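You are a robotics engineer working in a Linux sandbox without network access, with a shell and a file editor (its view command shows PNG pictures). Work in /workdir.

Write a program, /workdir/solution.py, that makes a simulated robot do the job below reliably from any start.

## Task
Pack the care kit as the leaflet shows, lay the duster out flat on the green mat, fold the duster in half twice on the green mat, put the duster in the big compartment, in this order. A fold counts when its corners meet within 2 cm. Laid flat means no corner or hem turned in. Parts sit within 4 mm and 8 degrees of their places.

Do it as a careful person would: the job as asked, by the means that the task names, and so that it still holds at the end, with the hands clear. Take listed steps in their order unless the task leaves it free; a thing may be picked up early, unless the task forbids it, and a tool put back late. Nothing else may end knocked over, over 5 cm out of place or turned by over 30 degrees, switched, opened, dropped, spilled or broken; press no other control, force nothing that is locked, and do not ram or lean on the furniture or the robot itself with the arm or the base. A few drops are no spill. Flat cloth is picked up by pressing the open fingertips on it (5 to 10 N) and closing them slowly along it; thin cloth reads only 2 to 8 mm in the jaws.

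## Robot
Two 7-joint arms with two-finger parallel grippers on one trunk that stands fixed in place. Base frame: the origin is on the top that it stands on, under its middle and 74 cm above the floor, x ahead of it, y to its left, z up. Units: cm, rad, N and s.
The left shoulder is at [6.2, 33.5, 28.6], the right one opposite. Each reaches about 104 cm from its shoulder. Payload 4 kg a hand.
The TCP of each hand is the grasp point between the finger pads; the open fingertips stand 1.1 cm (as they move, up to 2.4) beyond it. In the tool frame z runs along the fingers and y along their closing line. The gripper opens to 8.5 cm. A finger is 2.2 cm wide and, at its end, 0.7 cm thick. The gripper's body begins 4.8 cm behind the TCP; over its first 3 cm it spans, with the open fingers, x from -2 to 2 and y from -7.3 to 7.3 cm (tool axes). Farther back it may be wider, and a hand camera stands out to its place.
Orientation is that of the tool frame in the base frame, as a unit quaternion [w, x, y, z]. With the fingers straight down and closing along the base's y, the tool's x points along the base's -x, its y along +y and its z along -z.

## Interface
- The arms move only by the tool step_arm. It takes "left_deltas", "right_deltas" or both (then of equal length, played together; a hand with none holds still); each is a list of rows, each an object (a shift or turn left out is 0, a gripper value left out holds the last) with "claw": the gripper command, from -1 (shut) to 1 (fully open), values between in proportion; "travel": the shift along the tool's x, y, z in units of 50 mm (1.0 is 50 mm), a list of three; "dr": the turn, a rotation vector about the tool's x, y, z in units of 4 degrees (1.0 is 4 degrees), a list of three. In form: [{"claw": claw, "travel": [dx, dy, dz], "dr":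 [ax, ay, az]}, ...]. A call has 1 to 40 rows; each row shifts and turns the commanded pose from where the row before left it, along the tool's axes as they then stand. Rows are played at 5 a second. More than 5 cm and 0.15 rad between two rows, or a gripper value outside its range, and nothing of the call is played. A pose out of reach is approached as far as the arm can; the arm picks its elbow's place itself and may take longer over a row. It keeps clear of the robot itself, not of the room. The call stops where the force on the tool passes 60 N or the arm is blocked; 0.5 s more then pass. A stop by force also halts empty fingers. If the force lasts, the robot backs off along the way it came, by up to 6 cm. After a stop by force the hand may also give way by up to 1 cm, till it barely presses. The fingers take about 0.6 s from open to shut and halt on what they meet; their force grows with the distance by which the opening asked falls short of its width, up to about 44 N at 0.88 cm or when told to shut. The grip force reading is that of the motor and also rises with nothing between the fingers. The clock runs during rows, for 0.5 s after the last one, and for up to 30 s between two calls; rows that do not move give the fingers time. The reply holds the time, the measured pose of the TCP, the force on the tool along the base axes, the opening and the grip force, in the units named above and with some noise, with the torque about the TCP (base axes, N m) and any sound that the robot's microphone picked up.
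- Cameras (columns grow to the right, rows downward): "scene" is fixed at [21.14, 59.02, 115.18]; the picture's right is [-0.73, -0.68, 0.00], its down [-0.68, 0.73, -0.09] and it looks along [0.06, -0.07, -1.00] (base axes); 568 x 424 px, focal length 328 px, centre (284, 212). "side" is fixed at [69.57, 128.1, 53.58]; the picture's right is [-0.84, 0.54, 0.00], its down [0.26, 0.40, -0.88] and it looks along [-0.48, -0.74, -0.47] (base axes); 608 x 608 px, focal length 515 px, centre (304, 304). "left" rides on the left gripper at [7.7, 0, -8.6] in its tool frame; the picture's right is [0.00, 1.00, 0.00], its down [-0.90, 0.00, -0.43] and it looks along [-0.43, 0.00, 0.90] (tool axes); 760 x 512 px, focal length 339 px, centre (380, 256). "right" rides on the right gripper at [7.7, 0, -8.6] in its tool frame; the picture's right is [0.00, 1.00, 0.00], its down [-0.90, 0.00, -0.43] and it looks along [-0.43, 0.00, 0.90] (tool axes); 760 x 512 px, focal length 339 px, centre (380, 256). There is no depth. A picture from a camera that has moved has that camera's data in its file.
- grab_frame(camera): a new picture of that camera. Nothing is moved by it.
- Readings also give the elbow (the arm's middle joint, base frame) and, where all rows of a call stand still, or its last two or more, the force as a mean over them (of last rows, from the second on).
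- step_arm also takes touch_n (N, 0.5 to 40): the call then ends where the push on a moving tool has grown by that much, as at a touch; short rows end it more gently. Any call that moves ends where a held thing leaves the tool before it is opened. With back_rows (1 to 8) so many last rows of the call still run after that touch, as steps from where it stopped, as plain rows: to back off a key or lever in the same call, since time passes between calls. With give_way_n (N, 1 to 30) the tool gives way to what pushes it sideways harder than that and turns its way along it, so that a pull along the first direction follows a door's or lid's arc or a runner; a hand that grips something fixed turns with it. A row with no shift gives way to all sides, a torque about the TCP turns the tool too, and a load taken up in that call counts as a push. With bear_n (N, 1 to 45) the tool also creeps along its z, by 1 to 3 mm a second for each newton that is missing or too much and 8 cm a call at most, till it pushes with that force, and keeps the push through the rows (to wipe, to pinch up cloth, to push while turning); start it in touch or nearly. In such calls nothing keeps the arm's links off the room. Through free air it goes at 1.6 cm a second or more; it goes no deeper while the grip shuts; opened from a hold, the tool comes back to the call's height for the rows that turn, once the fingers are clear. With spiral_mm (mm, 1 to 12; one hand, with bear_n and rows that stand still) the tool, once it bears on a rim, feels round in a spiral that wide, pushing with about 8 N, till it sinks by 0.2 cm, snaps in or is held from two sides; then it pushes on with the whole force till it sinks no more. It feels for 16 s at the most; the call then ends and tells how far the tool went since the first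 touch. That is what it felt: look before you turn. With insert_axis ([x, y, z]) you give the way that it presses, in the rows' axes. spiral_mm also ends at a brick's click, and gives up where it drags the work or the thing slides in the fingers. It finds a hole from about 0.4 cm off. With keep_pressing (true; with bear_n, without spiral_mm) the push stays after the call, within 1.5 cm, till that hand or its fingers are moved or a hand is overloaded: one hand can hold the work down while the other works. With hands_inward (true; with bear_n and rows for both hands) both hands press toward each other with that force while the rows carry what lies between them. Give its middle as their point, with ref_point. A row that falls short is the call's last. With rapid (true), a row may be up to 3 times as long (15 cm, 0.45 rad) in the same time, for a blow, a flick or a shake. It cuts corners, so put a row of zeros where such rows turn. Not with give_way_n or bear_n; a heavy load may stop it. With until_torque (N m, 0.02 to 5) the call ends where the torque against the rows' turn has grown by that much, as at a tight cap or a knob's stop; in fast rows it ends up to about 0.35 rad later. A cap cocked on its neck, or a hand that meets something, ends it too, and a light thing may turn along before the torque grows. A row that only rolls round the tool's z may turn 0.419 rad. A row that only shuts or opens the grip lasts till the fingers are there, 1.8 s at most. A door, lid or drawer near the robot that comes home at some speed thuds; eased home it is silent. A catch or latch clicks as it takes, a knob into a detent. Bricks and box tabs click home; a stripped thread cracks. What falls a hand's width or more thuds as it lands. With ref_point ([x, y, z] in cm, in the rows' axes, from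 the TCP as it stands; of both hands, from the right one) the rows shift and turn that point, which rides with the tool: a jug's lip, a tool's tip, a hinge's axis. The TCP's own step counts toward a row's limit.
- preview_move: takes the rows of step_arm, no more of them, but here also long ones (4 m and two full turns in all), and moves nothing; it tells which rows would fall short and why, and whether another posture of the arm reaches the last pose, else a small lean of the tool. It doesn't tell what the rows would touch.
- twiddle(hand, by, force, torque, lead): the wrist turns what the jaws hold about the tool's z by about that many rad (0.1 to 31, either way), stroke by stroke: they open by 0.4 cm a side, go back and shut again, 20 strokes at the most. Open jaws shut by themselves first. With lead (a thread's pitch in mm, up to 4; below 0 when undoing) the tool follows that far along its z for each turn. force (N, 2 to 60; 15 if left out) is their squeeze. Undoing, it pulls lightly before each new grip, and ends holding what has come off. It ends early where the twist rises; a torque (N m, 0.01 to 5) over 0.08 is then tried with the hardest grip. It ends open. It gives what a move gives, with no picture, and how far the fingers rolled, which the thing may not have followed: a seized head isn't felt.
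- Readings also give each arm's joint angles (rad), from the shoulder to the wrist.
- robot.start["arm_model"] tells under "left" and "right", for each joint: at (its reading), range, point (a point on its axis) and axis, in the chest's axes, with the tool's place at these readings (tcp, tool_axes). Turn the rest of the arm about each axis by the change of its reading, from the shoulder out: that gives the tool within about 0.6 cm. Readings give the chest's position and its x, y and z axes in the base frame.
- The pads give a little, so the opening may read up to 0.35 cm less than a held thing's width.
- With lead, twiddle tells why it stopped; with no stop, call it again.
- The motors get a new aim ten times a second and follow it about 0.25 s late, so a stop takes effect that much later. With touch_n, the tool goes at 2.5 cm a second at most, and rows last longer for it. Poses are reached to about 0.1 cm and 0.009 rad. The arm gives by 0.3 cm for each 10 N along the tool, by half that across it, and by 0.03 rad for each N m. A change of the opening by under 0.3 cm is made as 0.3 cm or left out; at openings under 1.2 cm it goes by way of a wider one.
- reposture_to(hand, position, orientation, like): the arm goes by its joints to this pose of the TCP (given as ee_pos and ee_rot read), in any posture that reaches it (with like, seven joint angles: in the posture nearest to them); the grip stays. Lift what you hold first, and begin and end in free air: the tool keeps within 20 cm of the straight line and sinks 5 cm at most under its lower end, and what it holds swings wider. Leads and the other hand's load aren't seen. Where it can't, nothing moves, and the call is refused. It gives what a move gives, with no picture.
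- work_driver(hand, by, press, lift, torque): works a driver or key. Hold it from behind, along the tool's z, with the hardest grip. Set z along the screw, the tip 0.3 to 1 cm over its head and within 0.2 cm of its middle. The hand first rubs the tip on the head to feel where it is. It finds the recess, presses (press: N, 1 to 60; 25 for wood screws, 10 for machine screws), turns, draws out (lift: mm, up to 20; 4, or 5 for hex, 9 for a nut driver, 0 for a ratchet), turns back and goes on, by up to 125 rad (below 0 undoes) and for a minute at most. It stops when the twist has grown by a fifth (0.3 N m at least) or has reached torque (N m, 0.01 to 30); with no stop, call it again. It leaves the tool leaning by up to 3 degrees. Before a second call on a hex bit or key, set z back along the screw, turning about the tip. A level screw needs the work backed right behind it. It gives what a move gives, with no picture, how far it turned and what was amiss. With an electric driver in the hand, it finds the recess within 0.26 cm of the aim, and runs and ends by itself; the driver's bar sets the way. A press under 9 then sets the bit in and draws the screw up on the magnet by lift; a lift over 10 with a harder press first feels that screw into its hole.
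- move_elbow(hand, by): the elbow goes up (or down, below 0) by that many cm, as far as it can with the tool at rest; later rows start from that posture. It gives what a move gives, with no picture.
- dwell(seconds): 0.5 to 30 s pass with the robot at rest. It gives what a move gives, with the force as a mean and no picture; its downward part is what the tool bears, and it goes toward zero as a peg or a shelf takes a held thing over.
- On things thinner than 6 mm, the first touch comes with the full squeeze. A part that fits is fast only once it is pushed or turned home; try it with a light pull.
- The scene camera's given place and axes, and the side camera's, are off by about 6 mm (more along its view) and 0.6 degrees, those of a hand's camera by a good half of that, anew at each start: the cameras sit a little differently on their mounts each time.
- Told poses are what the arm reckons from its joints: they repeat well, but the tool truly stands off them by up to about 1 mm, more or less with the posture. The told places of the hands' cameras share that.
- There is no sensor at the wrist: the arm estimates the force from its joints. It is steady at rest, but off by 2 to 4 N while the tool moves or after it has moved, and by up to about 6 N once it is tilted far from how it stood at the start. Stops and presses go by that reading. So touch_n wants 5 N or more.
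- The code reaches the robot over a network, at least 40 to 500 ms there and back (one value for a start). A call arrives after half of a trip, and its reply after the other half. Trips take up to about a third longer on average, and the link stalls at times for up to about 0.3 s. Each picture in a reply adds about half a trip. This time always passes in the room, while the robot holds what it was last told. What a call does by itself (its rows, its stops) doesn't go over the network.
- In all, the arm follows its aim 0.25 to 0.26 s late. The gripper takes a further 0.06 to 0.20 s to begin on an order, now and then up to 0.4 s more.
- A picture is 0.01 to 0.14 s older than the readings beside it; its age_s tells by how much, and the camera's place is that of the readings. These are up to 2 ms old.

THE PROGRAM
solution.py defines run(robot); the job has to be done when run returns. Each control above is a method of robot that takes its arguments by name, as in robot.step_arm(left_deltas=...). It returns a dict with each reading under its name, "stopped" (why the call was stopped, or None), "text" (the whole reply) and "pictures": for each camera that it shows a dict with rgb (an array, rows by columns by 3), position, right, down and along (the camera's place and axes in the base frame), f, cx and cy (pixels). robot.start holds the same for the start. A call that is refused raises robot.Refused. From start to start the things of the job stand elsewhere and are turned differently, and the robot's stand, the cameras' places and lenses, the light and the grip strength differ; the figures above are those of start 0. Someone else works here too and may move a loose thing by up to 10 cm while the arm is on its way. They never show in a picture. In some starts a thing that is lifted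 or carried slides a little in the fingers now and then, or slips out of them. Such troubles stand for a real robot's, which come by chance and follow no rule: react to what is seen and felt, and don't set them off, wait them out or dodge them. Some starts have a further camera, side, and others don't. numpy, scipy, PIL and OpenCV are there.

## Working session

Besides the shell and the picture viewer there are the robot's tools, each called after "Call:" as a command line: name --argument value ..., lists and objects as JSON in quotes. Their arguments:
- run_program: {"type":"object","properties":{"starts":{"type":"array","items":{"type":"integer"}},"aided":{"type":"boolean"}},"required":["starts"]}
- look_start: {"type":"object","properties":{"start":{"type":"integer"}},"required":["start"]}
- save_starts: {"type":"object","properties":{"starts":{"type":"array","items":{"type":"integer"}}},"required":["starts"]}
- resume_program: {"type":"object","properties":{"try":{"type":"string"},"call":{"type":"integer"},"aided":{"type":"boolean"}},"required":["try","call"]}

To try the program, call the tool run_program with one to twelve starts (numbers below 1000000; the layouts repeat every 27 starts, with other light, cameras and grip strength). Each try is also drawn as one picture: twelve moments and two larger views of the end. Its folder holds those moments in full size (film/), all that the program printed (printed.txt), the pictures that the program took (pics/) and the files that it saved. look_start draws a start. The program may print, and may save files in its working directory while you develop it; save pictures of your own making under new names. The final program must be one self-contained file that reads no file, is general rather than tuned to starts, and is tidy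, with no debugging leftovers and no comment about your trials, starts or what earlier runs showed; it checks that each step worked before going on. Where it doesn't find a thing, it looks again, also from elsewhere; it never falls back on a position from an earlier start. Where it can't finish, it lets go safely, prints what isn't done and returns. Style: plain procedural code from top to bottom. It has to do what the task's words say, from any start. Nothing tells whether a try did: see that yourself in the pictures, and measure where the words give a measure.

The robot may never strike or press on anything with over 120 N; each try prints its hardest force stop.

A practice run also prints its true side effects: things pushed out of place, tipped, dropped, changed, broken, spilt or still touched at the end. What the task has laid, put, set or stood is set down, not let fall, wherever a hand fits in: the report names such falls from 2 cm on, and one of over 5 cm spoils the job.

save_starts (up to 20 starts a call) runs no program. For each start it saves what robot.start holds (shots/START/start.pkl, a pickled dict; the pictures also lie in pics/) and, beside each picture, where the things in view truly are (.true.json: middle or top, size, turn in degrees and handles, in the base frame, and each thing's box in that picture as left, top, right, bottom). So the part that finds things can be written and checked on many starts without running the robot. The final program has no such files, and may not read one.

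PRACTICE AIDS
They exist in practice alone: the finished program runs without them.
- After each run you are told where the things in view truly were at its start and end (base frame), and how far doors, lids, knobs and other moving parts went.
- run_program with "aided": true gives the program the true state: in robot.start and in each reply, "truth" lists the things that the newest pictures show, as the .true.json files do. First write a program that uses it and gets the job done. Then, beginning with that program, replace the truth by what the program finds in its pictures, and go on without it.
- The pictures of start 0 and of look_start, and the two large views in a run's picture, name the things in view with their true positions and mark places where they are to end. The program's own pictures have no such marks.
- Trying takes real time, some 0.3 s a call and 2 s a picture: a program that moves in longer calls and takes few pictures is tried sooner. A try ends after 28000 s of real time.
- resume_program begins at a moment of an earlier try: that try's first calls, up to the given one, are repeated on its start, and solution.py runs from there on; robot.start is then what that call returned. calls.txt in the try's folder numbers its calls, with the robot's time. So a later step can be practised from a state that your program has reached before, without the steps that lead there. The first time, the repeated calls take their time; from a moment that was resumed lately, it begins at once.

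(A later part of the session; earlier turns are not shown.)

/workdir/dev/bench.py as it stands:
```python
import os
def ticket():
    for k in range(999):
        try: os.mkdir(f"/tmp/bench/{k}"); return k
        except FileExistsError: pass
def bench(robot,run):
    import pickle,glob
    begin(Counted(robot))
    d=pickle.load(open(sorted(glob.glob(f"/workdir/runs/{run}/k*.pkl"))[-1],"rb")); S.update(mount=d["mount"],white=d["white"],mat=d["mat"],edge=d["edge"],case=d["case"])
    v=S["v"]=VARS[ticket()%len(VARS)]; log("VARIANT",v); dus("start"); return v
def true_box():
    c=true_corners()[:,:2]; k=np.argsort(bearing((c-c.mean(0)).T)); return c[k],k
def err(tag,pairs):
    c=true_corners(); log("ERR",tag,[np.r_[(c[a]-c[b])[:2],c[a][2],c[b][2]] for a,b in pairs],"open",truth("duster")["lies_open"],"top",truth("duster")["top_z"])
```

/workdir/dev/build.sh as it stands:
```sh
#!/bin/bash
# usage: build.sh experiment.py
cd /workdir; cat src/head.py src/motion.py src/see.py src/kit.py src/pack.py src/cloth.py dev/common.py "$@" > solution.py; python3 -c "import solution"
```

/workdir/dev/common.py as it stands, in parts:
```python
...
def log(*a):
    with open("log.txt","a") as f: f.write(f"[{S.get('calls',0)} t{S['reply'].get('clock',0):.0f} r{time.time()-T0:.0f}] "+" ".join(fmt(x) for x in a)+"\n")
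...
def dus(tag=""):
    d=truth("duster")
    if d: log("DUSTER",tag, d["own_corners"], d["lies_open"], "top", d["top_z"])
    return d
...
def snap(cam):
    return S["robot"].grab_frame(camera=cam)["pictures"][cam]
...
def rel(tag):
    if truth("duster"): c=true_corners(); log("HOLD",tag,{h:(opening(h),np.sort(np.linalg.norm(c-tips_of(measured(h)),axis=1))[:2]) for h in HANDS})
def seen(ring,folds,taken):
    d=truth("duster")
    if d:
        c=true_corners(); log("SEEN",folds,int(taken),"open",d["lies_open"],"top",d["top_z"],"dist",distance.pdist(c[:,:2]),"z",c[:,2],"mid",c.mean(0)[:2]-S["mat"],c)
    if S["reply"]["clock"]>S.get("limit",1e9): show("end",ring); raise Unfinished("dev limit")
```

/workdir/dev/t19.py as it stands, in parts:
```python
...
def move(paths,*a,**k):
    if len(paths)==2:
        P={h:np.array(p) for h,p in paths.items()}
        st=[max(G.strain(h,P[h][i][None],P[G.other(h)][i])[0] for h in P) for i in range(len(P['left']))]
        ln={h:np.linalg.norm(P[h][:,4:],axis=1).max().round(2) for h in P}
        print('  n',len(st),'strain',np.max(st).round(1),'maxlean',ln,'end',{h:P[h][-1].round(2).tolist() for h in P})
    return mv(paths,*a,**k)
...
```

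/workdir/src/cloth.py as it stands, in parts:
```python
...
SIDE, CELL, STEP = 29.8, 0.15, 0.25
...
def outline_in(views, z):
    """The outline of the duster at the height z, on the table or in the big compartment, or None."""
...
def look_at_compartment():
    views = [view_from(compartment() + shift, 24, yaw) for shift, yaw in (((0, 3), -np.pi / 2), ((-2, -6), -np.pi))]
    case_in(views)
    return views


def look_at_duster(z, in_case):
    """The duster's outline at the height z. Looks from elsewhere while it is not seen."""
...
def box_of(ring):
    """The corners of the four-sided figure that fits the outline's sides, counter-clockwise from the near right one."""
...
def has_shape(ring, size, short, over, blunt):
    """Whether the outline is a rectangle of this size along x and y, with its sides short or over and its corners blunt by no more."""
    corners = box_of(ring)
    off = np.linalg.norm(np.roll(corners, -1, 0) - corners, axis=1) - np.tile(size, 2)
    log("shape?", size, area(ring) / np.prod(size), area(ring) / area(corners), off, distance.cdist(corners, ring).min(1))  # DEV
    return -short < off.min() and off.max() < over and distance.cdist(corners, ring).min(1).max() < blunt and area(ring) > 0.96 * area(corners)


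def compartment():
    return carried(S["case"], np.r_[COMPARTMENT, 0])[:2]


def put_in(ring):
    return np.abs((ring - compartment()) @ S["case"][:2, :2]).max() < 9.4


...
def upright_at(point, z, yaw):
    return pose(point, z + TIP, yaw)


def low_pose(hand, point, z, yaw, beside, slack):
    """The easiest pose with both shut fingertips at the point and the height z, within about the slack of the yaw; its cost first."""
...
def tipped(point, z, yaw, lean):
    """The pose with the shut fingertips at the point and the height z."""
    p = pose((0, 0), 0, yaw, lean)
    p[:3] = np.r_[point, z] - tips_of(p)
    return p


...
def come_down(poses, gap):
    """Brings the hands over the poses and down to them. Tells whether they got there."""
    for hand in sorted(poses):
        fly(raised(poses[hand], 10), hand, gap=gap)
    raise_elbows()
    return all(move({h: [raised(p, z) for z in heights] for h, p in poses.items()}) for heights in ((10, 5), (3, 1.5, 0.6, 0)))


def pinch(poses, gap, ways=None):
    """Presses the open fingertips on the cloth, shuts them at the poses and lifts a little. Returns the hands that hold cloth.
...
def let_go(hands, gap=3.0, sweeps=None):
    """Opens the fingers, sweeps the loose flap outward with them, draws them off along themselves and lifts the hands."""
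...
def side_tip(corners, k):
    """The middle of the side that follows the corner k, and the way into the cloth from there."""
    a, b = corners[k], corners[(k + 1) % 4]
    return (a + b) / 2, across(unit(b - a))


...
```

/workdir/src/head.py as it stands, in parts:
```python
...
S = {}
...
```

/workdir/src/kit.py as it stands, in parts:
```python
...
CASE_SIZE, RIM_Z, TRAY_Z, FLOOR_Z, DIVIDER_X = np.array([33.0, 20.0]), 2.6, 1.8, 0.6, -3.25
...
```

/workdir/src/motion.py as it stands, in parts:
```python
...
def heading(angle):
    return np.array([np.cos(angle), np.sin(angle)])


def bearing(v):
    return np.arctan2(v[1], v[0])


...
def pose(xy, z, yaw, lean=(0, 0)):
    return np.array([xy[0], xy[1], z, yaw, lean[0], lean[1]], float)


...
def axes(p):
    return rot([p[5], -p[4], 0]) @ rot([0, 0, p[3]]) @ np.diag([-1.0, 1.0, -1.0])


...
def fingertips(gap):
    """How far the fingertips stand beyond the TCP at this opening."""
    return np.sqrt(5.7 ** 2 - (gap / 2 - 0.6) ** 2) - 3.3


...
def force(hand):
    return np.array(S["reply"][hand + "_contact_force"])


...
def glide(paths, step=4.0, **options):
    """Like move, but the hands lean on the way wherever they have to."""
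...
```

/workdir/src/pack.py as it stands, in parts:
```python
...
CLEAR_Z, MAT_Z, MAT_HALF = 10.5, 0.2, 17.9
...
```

View /tmp/a.png

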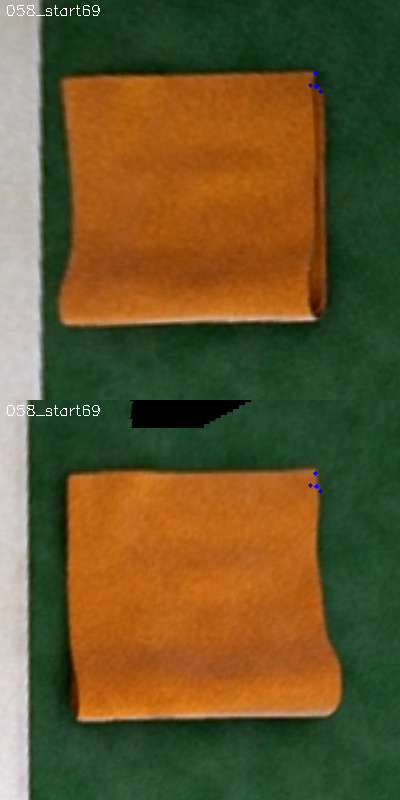

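View /workdir/runs/058_start69/film.png

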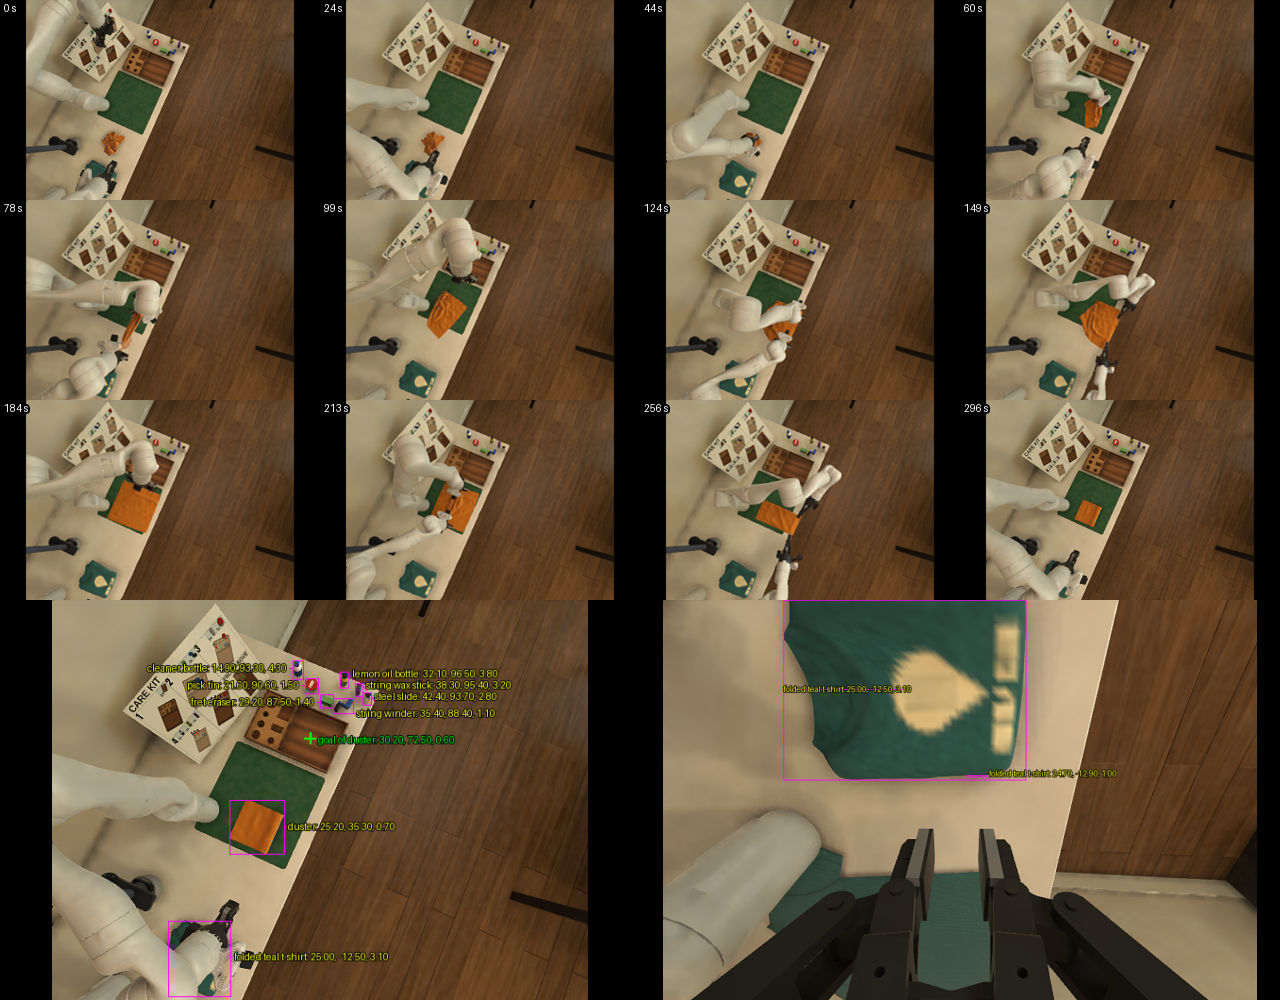

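```bash
cd /workdir; tail -3 runs/058_start69/calls.txt | cut -c1-200; cat dev/ed.py; cat > dev/e26.py <<'EOF'
VARS=[dict(depth=0.6,gap=3.6,mode="hang"),dict(depth=0.6,gap=3.6,mode="drag")]
def put_away(corners):
    v=S["v"]
    start, way = side_tip(corners, 1)
    point, middle = start + v["depth"] * way, compartment()
    p = low_pose("left", point, MAT_Z+0.3, bearing(way)%(2*np.pi)-2*np.pi, S["aim"]["right"], 0)[1]
    log("pose",p)
    if not pinch({"left": p}, v["gap"]): return
    dus("lifted")
    if v["mode"]=="hang":
        up=[upright_at(point+x*way,z,p[3]) for x,z in ((1,5),(4,11),(9,16),(12,21))]
        down=[upright_at(middle+(x,0),z+FLOOR_Z,-np.pi) for x,z in ((-8,21),(-8,15),(-1,9.5),(4,4.5),(7,1.0))]
        glide({"left":up},step=2.5); dus("hang"); snap("scene"); 
        try: snap("side")
        except Exception: pass
        glide({"left":down},step=2.5)
    else:
        path=[upright_at(point+(1,3),4,p[3]+0.6),upright_at(point+(0,9),5,p[3]+1.3)]+[upright_at(middle + (0, y), z, -np.pi/2) for y, z in ((-16, 7), (-6, 7), (2, 4.5),(7,1.7))]
        glide({"left":path},step=1.8)
    dus("put"); let_go(["left"],v["gap"]); dus("released")
def run(robot):
    v=bench(robot,"053_start69")
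    ring=look_at_duster(1.0,True); seen(ring,2,False)
    put_away(box_of(ring))
    views=look_at_compartment(); ring=outline_in(views,1.2); seen(ring,2,True); has_shape(ring,(SIDE/2,SIDE/2),2,1.6,2.2); log("in",put_in(ring))
EOF
rm -rf /tmp/bench/*; dev/build.sh dev/bench.py dev/e26.py
```

```text
111 292.1 s step_arm
112 295.7 s reposture_to
113 295.9 s grab_frame
import re
class Ed:
    def __init__(s,p): s.p='/workdir/'+p; s.s=open(s.p).read()
    def rep(s,a,b):
        assert s.s.count(a)==1,(s.s.count(a),a); s.s=s.s.replace(a,b)
    def fn(s,name,new):
        m=re.search(r'^def '+name+r'\(.*?(?=^def |^# -----|\Z)',s.s,re.S|re.M); assert m,name
        s.s=s.s[:m.start()]+(new.strip('\n')+'\n\n\n' if new.strip() else '')+s.s[m.end():]
    def save(s): open(s.p,'w').write(re.sub(r'\n{4,}','\n\n\n',s.s).rstrip('\n')+'\n')
```

Call:
resume_program --try "058_start69" --call 113 --aided true

```text
start 69: the program ran to its end; ended at 347 s after 24 calls; force stops 0; side effects: none; picture: runs/059_start69/film.png
truly, at the start (base frame, cm): string wax stick middle [38.3, 95.4, 3.2], turned -72.0 degrees; cleaner bottle middle [14.9, 93.3, 4.3], turned -63.0 degrees; lemon oil bottle middle [32.1, 96.5, 3.8], turned -33.0 degrees; pick tin middle [21.6, 90.6, 1.5], turned 92.0 degrees; steel slide middle [42.4, 93.7, 2.8], turned -101.0 degrees; fret eraser middle [29.2, 87.5, 1.4], turned 90.0 degrees; string winder middle [35.4, 88.4, 1.1], turned -96.0 degrees; duster middle [24.1, 12.3, 2.4], its own corners [[15.9, 10.9, 0.9], [20.9, 14.6, 0.1], [30.1, 19.1, 0.1], [20.8, 4.0, 0.1]], 19% lying open; green mat top [22.7, 43.0, 0.2], turned 90.0 degrees; big compartment top [30.2, 72.5, 0.6], turned 90.0 degrees; leaflet middle [-8.6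, 69.6, 13.3], turned 77.0 degrees; care case middle [23.7, 72.5, 1.3], turned 90.0 degrees; folded teal t-shirt middle [25.0, -12.5, 3.1], turned 91.0 degrees; folded teal t-shirt middle [24.7, -12.9, 1.0], turned 89.0 degrees
truly, at the end (base frame, cm): string wax stick middle [38.3, 95.4, 3.2], turned -72.0 degrees; cleaner bottle middle [14.9, 93.3, 4.3], turned -63.0 degrees; lemon oil bottle middle [32.1, 96.5, 3.8], turned -33.0 degrees; pick tin middle [21.6, 90.6, 1.5], turned 92.0 degrees; steel slide middle [42.4, 93.7, 2.8], turned -101.0 degrees; fret eraser middle [29.2, 87.5, 1.4], turned 90.0 degrees; string winder middle [35.4, 88.4, 1.1], turned -96.0 degrees; duster middle [27.4, 69.6, 2.3], its own corners [[24.7, 73.1, 3.5], [23.8, 80.4, 0.7], [28.0, 55.8, 0.3], [16.3, 62.1, 2.4]], 33% lying open; green mat top [22.7, 43.0, 0.2], turned 90.0 degrees; big compartment top [30.2, 72.5, 0.6], turned 90.0 degrees; folded teal t-shirt middle [25.0, -12.5, 3.1], turned 91.0 degrees; folded teal t-shirt middle [24.7, -12.9, 1.0], turned 89.0 degrees; care case middle [23.7, 72.5, 1.3], turned 90.0 degrees; leaflet middle [-8.6, 69.6, 13.3], turned 77.0 degrees
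```

Call:
resume_program --try "058_start69" --call 113 --aided true

```text
start 69: the program ran to its end; ended at 341 s after 21 calls; force stops 0; side effects: none; picture: runs/060_start69/film.png
truly, at the start (base frame, cm): string wax stick middle [38.3, 95.4, 3.2], turned -72.0 degrees; cleaner bottle middle [14.9, 93.3, 4.3], turned -63.0 degrees; lemon oil bottle middle [32.1, 96.5, 3.8], turned -33.0 degrees; pick tin middle [21.6, 90.6, 1.5], turned 92.0 degrees; steel slide middle [42.4, 93.7, 2.8], turned -101.0 degrees; fret eraser middle [29.2, 87.5, 1.4], turned 90.0 degrees; string winder middle [35.4, 88.4, 1.1], turned -96.0 degrees; duster middle [24.1, 12.3, 2.4], its own corners [[15.9, 10.9, 0.9], [20.9, 14.6, 0.1], [30.1, 19.1, 0.1], [20.8, 4.0, 0.1]], 19% lying open; green mat top [22.7, 43.0, 0.2], turned 90.0 degrees; big compartment top [30.2, 72.5, 0.6], turned 90.0 degrees; leaflet middle [-8.6, 69.6, 13.3], turned 77.0 degrees; care case middle [23.7, 72.5, 1.3], turned 90.0 degrees; folded teal t-shirt middle [25.0, -12.5, 3.1], turned 91.0 degrees; folded teal t-shirt middle [24.7, -12.9, 1.0], turned 89.0 degrees
truly, at the end (base frame, cm): string wax stick middle [38.3, 95.4, 3.2], turned -72.0 degrees; cleaner bottle middle [14.9, 93.3, 4.3], turned -63.0 degrees; lemon oil bottle middle [32.1, 96.5, 3.8], turned -33.0 degrees; pick tin middle [21.6, 90.6, 1.5], turned 92.0 degrees; steel slide middle [42.4, 93.7, 2.8], turned -101.0 degrees; fret eraser middle [29.2, 87.5, 1.4], turned 90.0 degrees; string winder middle [35.4, 88.4, 1.1], turned -96.0 degrees; duster middle [30.3, 72.7, 1.1], its own corners [[23.5, 68.2, 1.2], [23.3, 65.4, 0.7], [23.4, 65.1, 0.8], [24.1, 65.1, 1.0]], 26% lying open;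 green mat top [22.7, 43.0, 0.2], turned 90.0 degrees; big compartment top [30.2, 72.5, 0.6], turned 90.0 degrees; folded teal t-shirt middle [25.0, -12.5, 3.1], turned 91.0 degrees; folded teal t-shirt middle [24.7, -12.9, 1.0], turned 89.0 degrees; care case middle [23.7, 72.5, 1.3], turned 90.0 degrees; leaflet middle [-8.6, 69.6, 13.3], turned 77.0 degrees
```

```bash
cd /workdir; python3 dev/b2.py 059 060
```

```text
== 059_start69
   VARIANT {depth: 0.60, gap: 3.60, mode: hang}
   SEEN 2 0 open 0.25 top 2.50 dist [1.14 0.81 0.76 0.36 0.72 0.41] z [0.90 0.30 0.40 0.60] mid [-4.37 -0.72] [[17.60 42.20 0.90] [18.70 42.50 0.30] [18.40 42.30 0.40] [18.30 41.90 0.60]]
   pinched {left: [0.29 7.40 0.13]}
   HOLD lifted {left: [0.19 [12.41 14.20]], right: [2.23 [64.19 64.27]]}
   DUSTER lifted [[21.10 42.50 0.70] [18.80 42.60 0.30] [18.50 42.40 0.40] [18.70 41.90 0.60]] 0.24 top 4.80
   DUSTER hang [[16.80 39.00 13.70] [18.10 41.00 5.00] [17.70 38.80 0.30] [15.80 38.60 0.30]] 0.09 top 23.50
   DUSTER put [[24.80 73.00 3.50] [23.80 80.40 0.70] [28.00 55.80 0.30] [16.50 62.10 2.40]] 0.32 top 4.80
   DUSTER released [[24.70 73.10 3.50] [23.80 80.40 0.70] [28.00 55.80 0.30] [16.30 62.10 2.40]] 0.33 top 4.70
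   SEEN 2 1 open 0.33 top 4.70 dist [7.36 17.61 13.84 24.96 19.78 13.29] z [3.50 0.70 0.30 2.40] mid [0.58 24.90] [[24.70 73.10 3.50] [23.80 80.40 0.70] [28.00 55.80 0.30] [16.30 62.10 2.40]]
   shape? [14.90 14.90] 1.05 1.11 [-12.71 11.75 1.63 7.96] [0.34 0.26 4.05 0.51]
== 060_start69
   VARIANT {depth: 0.60, gap: 3.60, mode: drag}
   SEEN 2 0 open 0.25 top 2.50 dist [1.14 0.81 0.76 0.36 0.72 0.41] z [0.90 0.30 0.40 0.60] mid [-4.37 -0.72] [[17.60 42.20 0.90] [18.70 42.50 0.30] [18.40 42.30 0.40] [18.30 41.90 0.60]]
   pinched {left: [0.19 7.10 0.19]}
   HOLD lifted {left: [0.17 [12.68 14.09]], right: [2.23 [64.15 64.72]]}
   DUSTER lifted [[21.20 43.00 0.70] [18.90 42.60 0.30] [18.50 42.40 0.40] [18.90 41.90 0.60]] 0.23 top 4.40
   DUSTER put [[23.40 68.40 1.30] [23.30 65.40 0.70] [23.40 65.10 0.80] [24.10 65.20 1.00]] 0.25 top 4.50
   DUSTER released [[23.50 68.20 1.20] [23.30 65.40 0.70] [23.40 65.10 0.80] [24.10 65.10 1.00]] 0.26 top 3.50
   SEEN 2 1 open 0.26 top 3.50 dist [2.81 3.10 3.16 0.32 0.85 0.70] z [1.20 0.70 0.80 1.00] mid [0.95 23.00] [[23.50 68.20 1.20] [23.30 65.40 0.70] [23.40 65.10 0.80] [24.10 65.10 1.00]]
   shape? [14.90 14.90] 0.90 0.98 [-0.69 -0.20 -0.85 -0.55] [1.12 0.21 0.47 0.58]
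```

View /tmp/a.png

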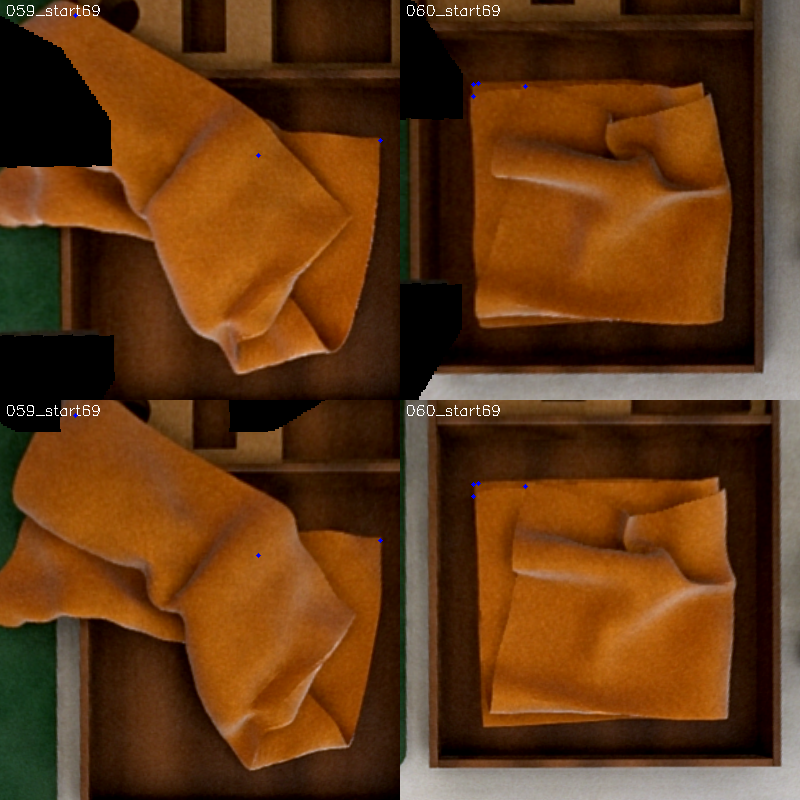

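```bash
cd /workdir; cat > dev/e26.py <<'EOF'
VARS=[dict(depth=0.3,gap=3.2,lean=0.8),dict(depth=1.0,gap=3.6,lean=0.8)]
def scooping(point,z,yaw,lean,gap):
    p = pose(point, z, yaw, lean)
    R = axes(p)
    p[:3] += gap / 2 * R[:, 1] * np.sign(R[2, 1]) - fingertips(gap) * R[:, 2]
    return p
def put_away(corners):
    v=S["v"]
    start, way = side_tip(corners, 1)
    point, middle = start + v["depth"] * way, compartment()
    yaw, z = bearing(-way)-np.pi/2, MAT_Z+0.7*np.sin(v["lean"])+0.05
    gaps=v["gap"]*np.r_[np.linspace(1,0,8),0,0]
    come_down({"left":scooping(start-1.5*way,z,yaw,v["lean"]*way,v["gap"])},v["gap"])
    log("down",force("left"))
    move({"left":[scooping(point,z,yaw,v["lean"]*way,v["gap"])]},step=0.5); dus("pushed"); snap("left"); snap("scene")
    move({"left":[scooping(point,z,yaw,v["lean"]*way,g) for g in gaps]},gap=gaps); dus("shut"); rel("shut"); snap("left")
    y0=point[1]
    path=[tipped(point+s,z,yaw+t,-lean*heading(yaw+t+np.pi/2)) for s,z,t,lean in (((0.5,0),2.5,0,0.8),((1.5,3),3.5,0.5,0.8),((0.5,8),4.5,1.1,0.7))]
    path+=[tipped(middle + (0, y), z, 0,(0,-0.6)) for y, z in ((-20, 6), (-6, 6), (2, 4.5),(7,2.4))]
    glide({"left":path},step=1.8)
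    dus("put"); rel("put"); let_go(["left"],2.5); dus("released")
def run(robot):
    v=bench(robot,"053_start69")
    ring=look_at_duster(1.0,False); seen(ring,2,False)
    put_away(box_of(ring))
    views=look_at_compartment(); ring=outline_in(views,1.2); seen(ring,2,True); has_shape(ring,(SIDE/2,SIDE/2),2,1.6,2.2); log("in",put_in(ring))
EOF
rm -rf /tmp/bench/*; dev/build.sh dev/bench.py dev/e26.py
```

```text
(no output)
```

Call:
resume_program --try "058_start69" --call 113 --aided true

```text
start 69: the program ran to its end; ended at 337 s after 21 calls; force stops 0; side effects: none; picture: runs/061_start69/film.png
truly, at the start (base frame, cm): string wax stick middle [38.3, 95.4, 3.2], turned -72.0 degrees; cleaner bottle middle [14.9, 93.3, 4.3], turned -63.0 degrees; lemon oil bottle middle [32.1, 96.5, 3.8], turned -33.0 degrees; pick tin middle [21.6, 90.6, 1.5], turned 92.0 degrees; steel slide middle [42.4, 93.7, 2.8], turned -101.0 degrees; fret eraser middle [29.2, 87.5, 1.4], turned 90.0 degrees; string winder middle [35.4, 88.4, 1.1], turned -96.0 degrees; duster middle [24.1, 12.3, 2.4], its own corners [[15.9, 10.9, 0.9], [20.9, 14.6, 0.1], [30.1, 19.1, 0.1], [20.8, 4.0, 0.1]], 19% lying open; green mat top [22.7, 43.0, 0.2], turned 90.0 degrees; big compartment top [30.2, 72.5, 0.6], turned 90.0 degrees; leaflet middle [-8.6, 69.6, 13.3], turned 77.0 degrees; care case middle [23.7, 72.5, 1.3], turned 90.0 degrees; folded teal t-shirt middle [25.0, -12.5, 3.1], turned 91.0 degrees; folded teal t-shirt middle [24.7, -12.9, 1.0], turned 89.0 degrees
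truly, at the end (base frame, cm): string wax stick middle [38.3, 95.4, 3.2], turned -72.0 degrees; cleaner bottle middle [14.9, 93.3, 4.3], turned -63.0 degrees; lemon oil bottle middle [32.1, 96.5, 3.8], turned -33.0 degrees; pick tin middle [21.6, 90.6, 1.5], turned 92.0 degrees; steel slide middle [42.4, 93.7, 2.8], turned -101.0 degrees; fret eraser middle [29.2, 87.5, 1.4], turned 90.0 degrees; string winder middle [35.4, 88.4, 1.1], turned -96.0 degrees; duster middle [30.0, 74.2, 1.0], its own corners [[22.5, 67.7, 1.4], [22.7, 67.2, 0.7], [22.9, 67.1, 0.8], [23.4, 67.1, 1.0]], 26% lying open; green mat top [22.7, 43.0, 0.2], turned 90.0 degrees; big compartment top [30.4, 73.2, 0.6], turned 91.0 degrees; folded teal t-shirt middle [25.0, -12.5, 3.1], turned 91.0 degrees; folded teal t-shirt middle [24.7, -12.9, 1.0], turned 89.0 degrees; care case middle [23.9, 73.1, 1.3], turned 91.0 degrees; leaflet middle [-8.6, 69.6, 13.3], turned 77.0 degrees
```

Call:
resume_program --try "058_start69" --call 113 --aided true

```text
start 69: the program ran to its end; ended at 337 s after 21 calls; force stops 0; side effects: none; picture: runs/062_start69/film.png
truly, at the start (base frame, cm): string wax stick middle [38.3, 95.4, 3.2], turned -72.0 degrees; cleaner bottle middle [14.9, 93.3, 4.3], turned -63.0 degrees; lemon oil bottle middle [32.1, 96.5, 3.8], turned -33.0 degrees; pick tin middle [21.6, 90.6, 1.5], turned 92.0 degrees; steel slide middle [42.4, 93.7, 2.8], turned -101.0 degrees; fret eraser middle [29.2, 87.5, 1.4], turned 90.0 degrees; string winder middle [35.4, 88.4, 1.1], turned -96.0 degrees; duster middle [24.1, 12.3, 2.4], its own corners [[15.9, 10.9, 0.9], [20.9, 14.6, 0.1], [30.1, 19.1, 0.1], [20.8, 4.0, 0.1]], 19% lying open;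 green mat top [22.7, 43.0, 0.2], turned 90.0 degrees; big compartment top [30.2, 72.5, 0.6], turned 90.0 degrees; leaflet middle [-8.6, 69.6, 13.3], turned 77.0 degrees; care case middle [23.7, 72.5, 1.3], turned 90.0 degrees; folded teal t-shirt middle [25.0, -12.5, 3.1], turned 91.0 degrees; folded teal t-shirt middle [24.7, -12.9, 1.0], turned 89.0 degrees
truly, at the end (base frame, cm): string wax stick middle [38.3, 95.4, 3.2], turned -72.0 degrees; cleaner bottle middle [14.9, 93.3, 4.3], turned -63.0 degrees; lemon oil bottle middle [32.1, 96.5, 3.8], turned -33.0 degrees; pick tin middle [21.6, 90.6, 1.5], turned 92.0 degrees; steel slide middle [42.4, 93.7, 2.8], turned -101.0 degrees; fret eraser middle [29.2, 87.5, 1.4], turned 90.0 degrees; string winder middle [35.4, 88.4, 1.1], turned -96.0 degrees; duster middle [30.1, 74.3, 1.0], its own corners [[23.1, 67.7, 1.4], [23.1, 66.8, 0.7], [23.2, 66.7, 0.8], [23.8, 67.3, 1.0]], 27% lying open; green mat top [22.7, 43.0, 0.2], turned 90.0 degrees; big compartment top [30.4, 73.2, 0.6], turned 91.0 degrees; folded teal t-shirt middle [25.0, -12.5, 3.1], turned 91.0 degrees; folded teal t-shirt middle [24.7, -12.9, 1.0], turned 89.0 degrees; care case middle [23.9, 73.1, 1.3], turned 91.0 degrees; leaflet middle [-8.6, 69.6, 13.3], turned 77.0 degrees
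```

```bash
cd /workdir; python3 dev/b2.py 061 062
```

```text
== 061_start69
   VARIANT {depth: 0.30, gap: 3.20, lean: 0.80}
   SEEN 2 0 open 0.25 top 2.50 dist [1.14 0.81 0.76 0.36 0.72 0.41] z [0.90 0.30 0.40 0.60] mid [-4.37 -0.72] [[17.60 42.20 0.90] [18.70 42.50 0.30] [18.40 42.30 0.40] [18.30 41.90 0.60]]
   DUSTER pushed [[17.60 42.20 0.90] [18.70 42.50 0.30] [18.40 42.30 0.40] [18.30 41.90 0.60]] 0.25 top 2.60
   DUSTER shut [[19.10 42.70 1.00] [18.70 42.50 0.30] [18.40 42.30 0.40] [18.50 41.80 0.60]] 0.26 top 2.30
   HOLD shut {left: [0.72 [14.73 14.85]], right: [2.23 [64.18 64.72]]}
   DUSTER put [[22.20 67.20 1.40] [22.40 66.70 0.70] [22.60 66.50 0.80] [23.10 66.50 1.00]] 0.25 top 3.50
   HOLD put {left: [0.67 [14.51 14.68]], right: [2.23 [86.97 87.06]]}
   DUSTER released [[22.50 67.70 1.40] [22.70 67.20 0.70] [22.90 67.10 0.80] [23.40 67.10 1.00]] 0.26 top 2.60
   SEEN 2 1 open 0.26 top 2.60 dist [0.54 0.72 1.08 0.22 0.71 0.50] z [1.40 0.70 0.80 1.00] mid [0.25 24.33] [[22.50 67.70 1.40] [22.70 67.20 0.70] [22.90 67.10 0.80] [23.40 67.10 1.00]]
   shape? [14.90 14.90] 1.01 1.00 [0.26 -0.17 -0.14 0.53] [0.39 0.24 0.28 0.28]
== 062_start69
   VARIANT {depth: 1.00, gap: 3.60, lean: 0.80}
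   SEEN 2 0 open 0.25 top 2.50 dist [1.14 0.81 0.76 0.36 0.72 0.41] z [0.90 0.30 0.40 0.60] mid [-4.37 -0.72] [[17.60 42.20 0.90] [18.70 42.50 0.30] [18.40 42.30 0.40] [18.30 41.90 0.60]]
   DUSTER pushed [[17.60 42.20 0.90] [18.70 42.50 0.30] [18.40 42.30 0.40] [18.30 41.90 0.60]] 0.25 top 3.10
   DUSTER shut [[18.30 42.40 0.90] [18.70 42.50 0.30] [18.40 42.30 0.40] [18.40 41.80 0.60]] 0.25 top 2.30
   HOLD shut {left: [1.08 [14.27 14.34]], right: [2.23 [64.20 64.69]]}
   DUSTER put [[22.80 67.20 1.40] [22.70 66.20 0.70] [22.80 66.20 0.90] [23.50 66.70 1.00]] 0.26 top 3.30
   HOLD put {left: [0.79 [14.15 14.28]], right: [2.23 [86.73 86.78]]}
   DUSTER released [[23.10 67.70 1.40] [23.10 66.80 0.70] [23.20 66.70 0.80] [23.80 67.30 1.00]] 0.27 top 2.60
   SEEN 2 1 open 0.27 top 2.60 dist [0.90 1.00 0.81 0.14 0.86 0.85] z [1.40 0.70 0.80 1.00] mid [0.68 24.18] [[23.10 67.70 1.40] [23.10 66.80 0.70] [23.20 66.70 0.80] [23.80 67.30 1.00]]
   shape? [14.90 14.90] 1.00 1.00 [0.12 -0.44 -0.08 0.48] [0.35 0.28 0.46 0.35]
```

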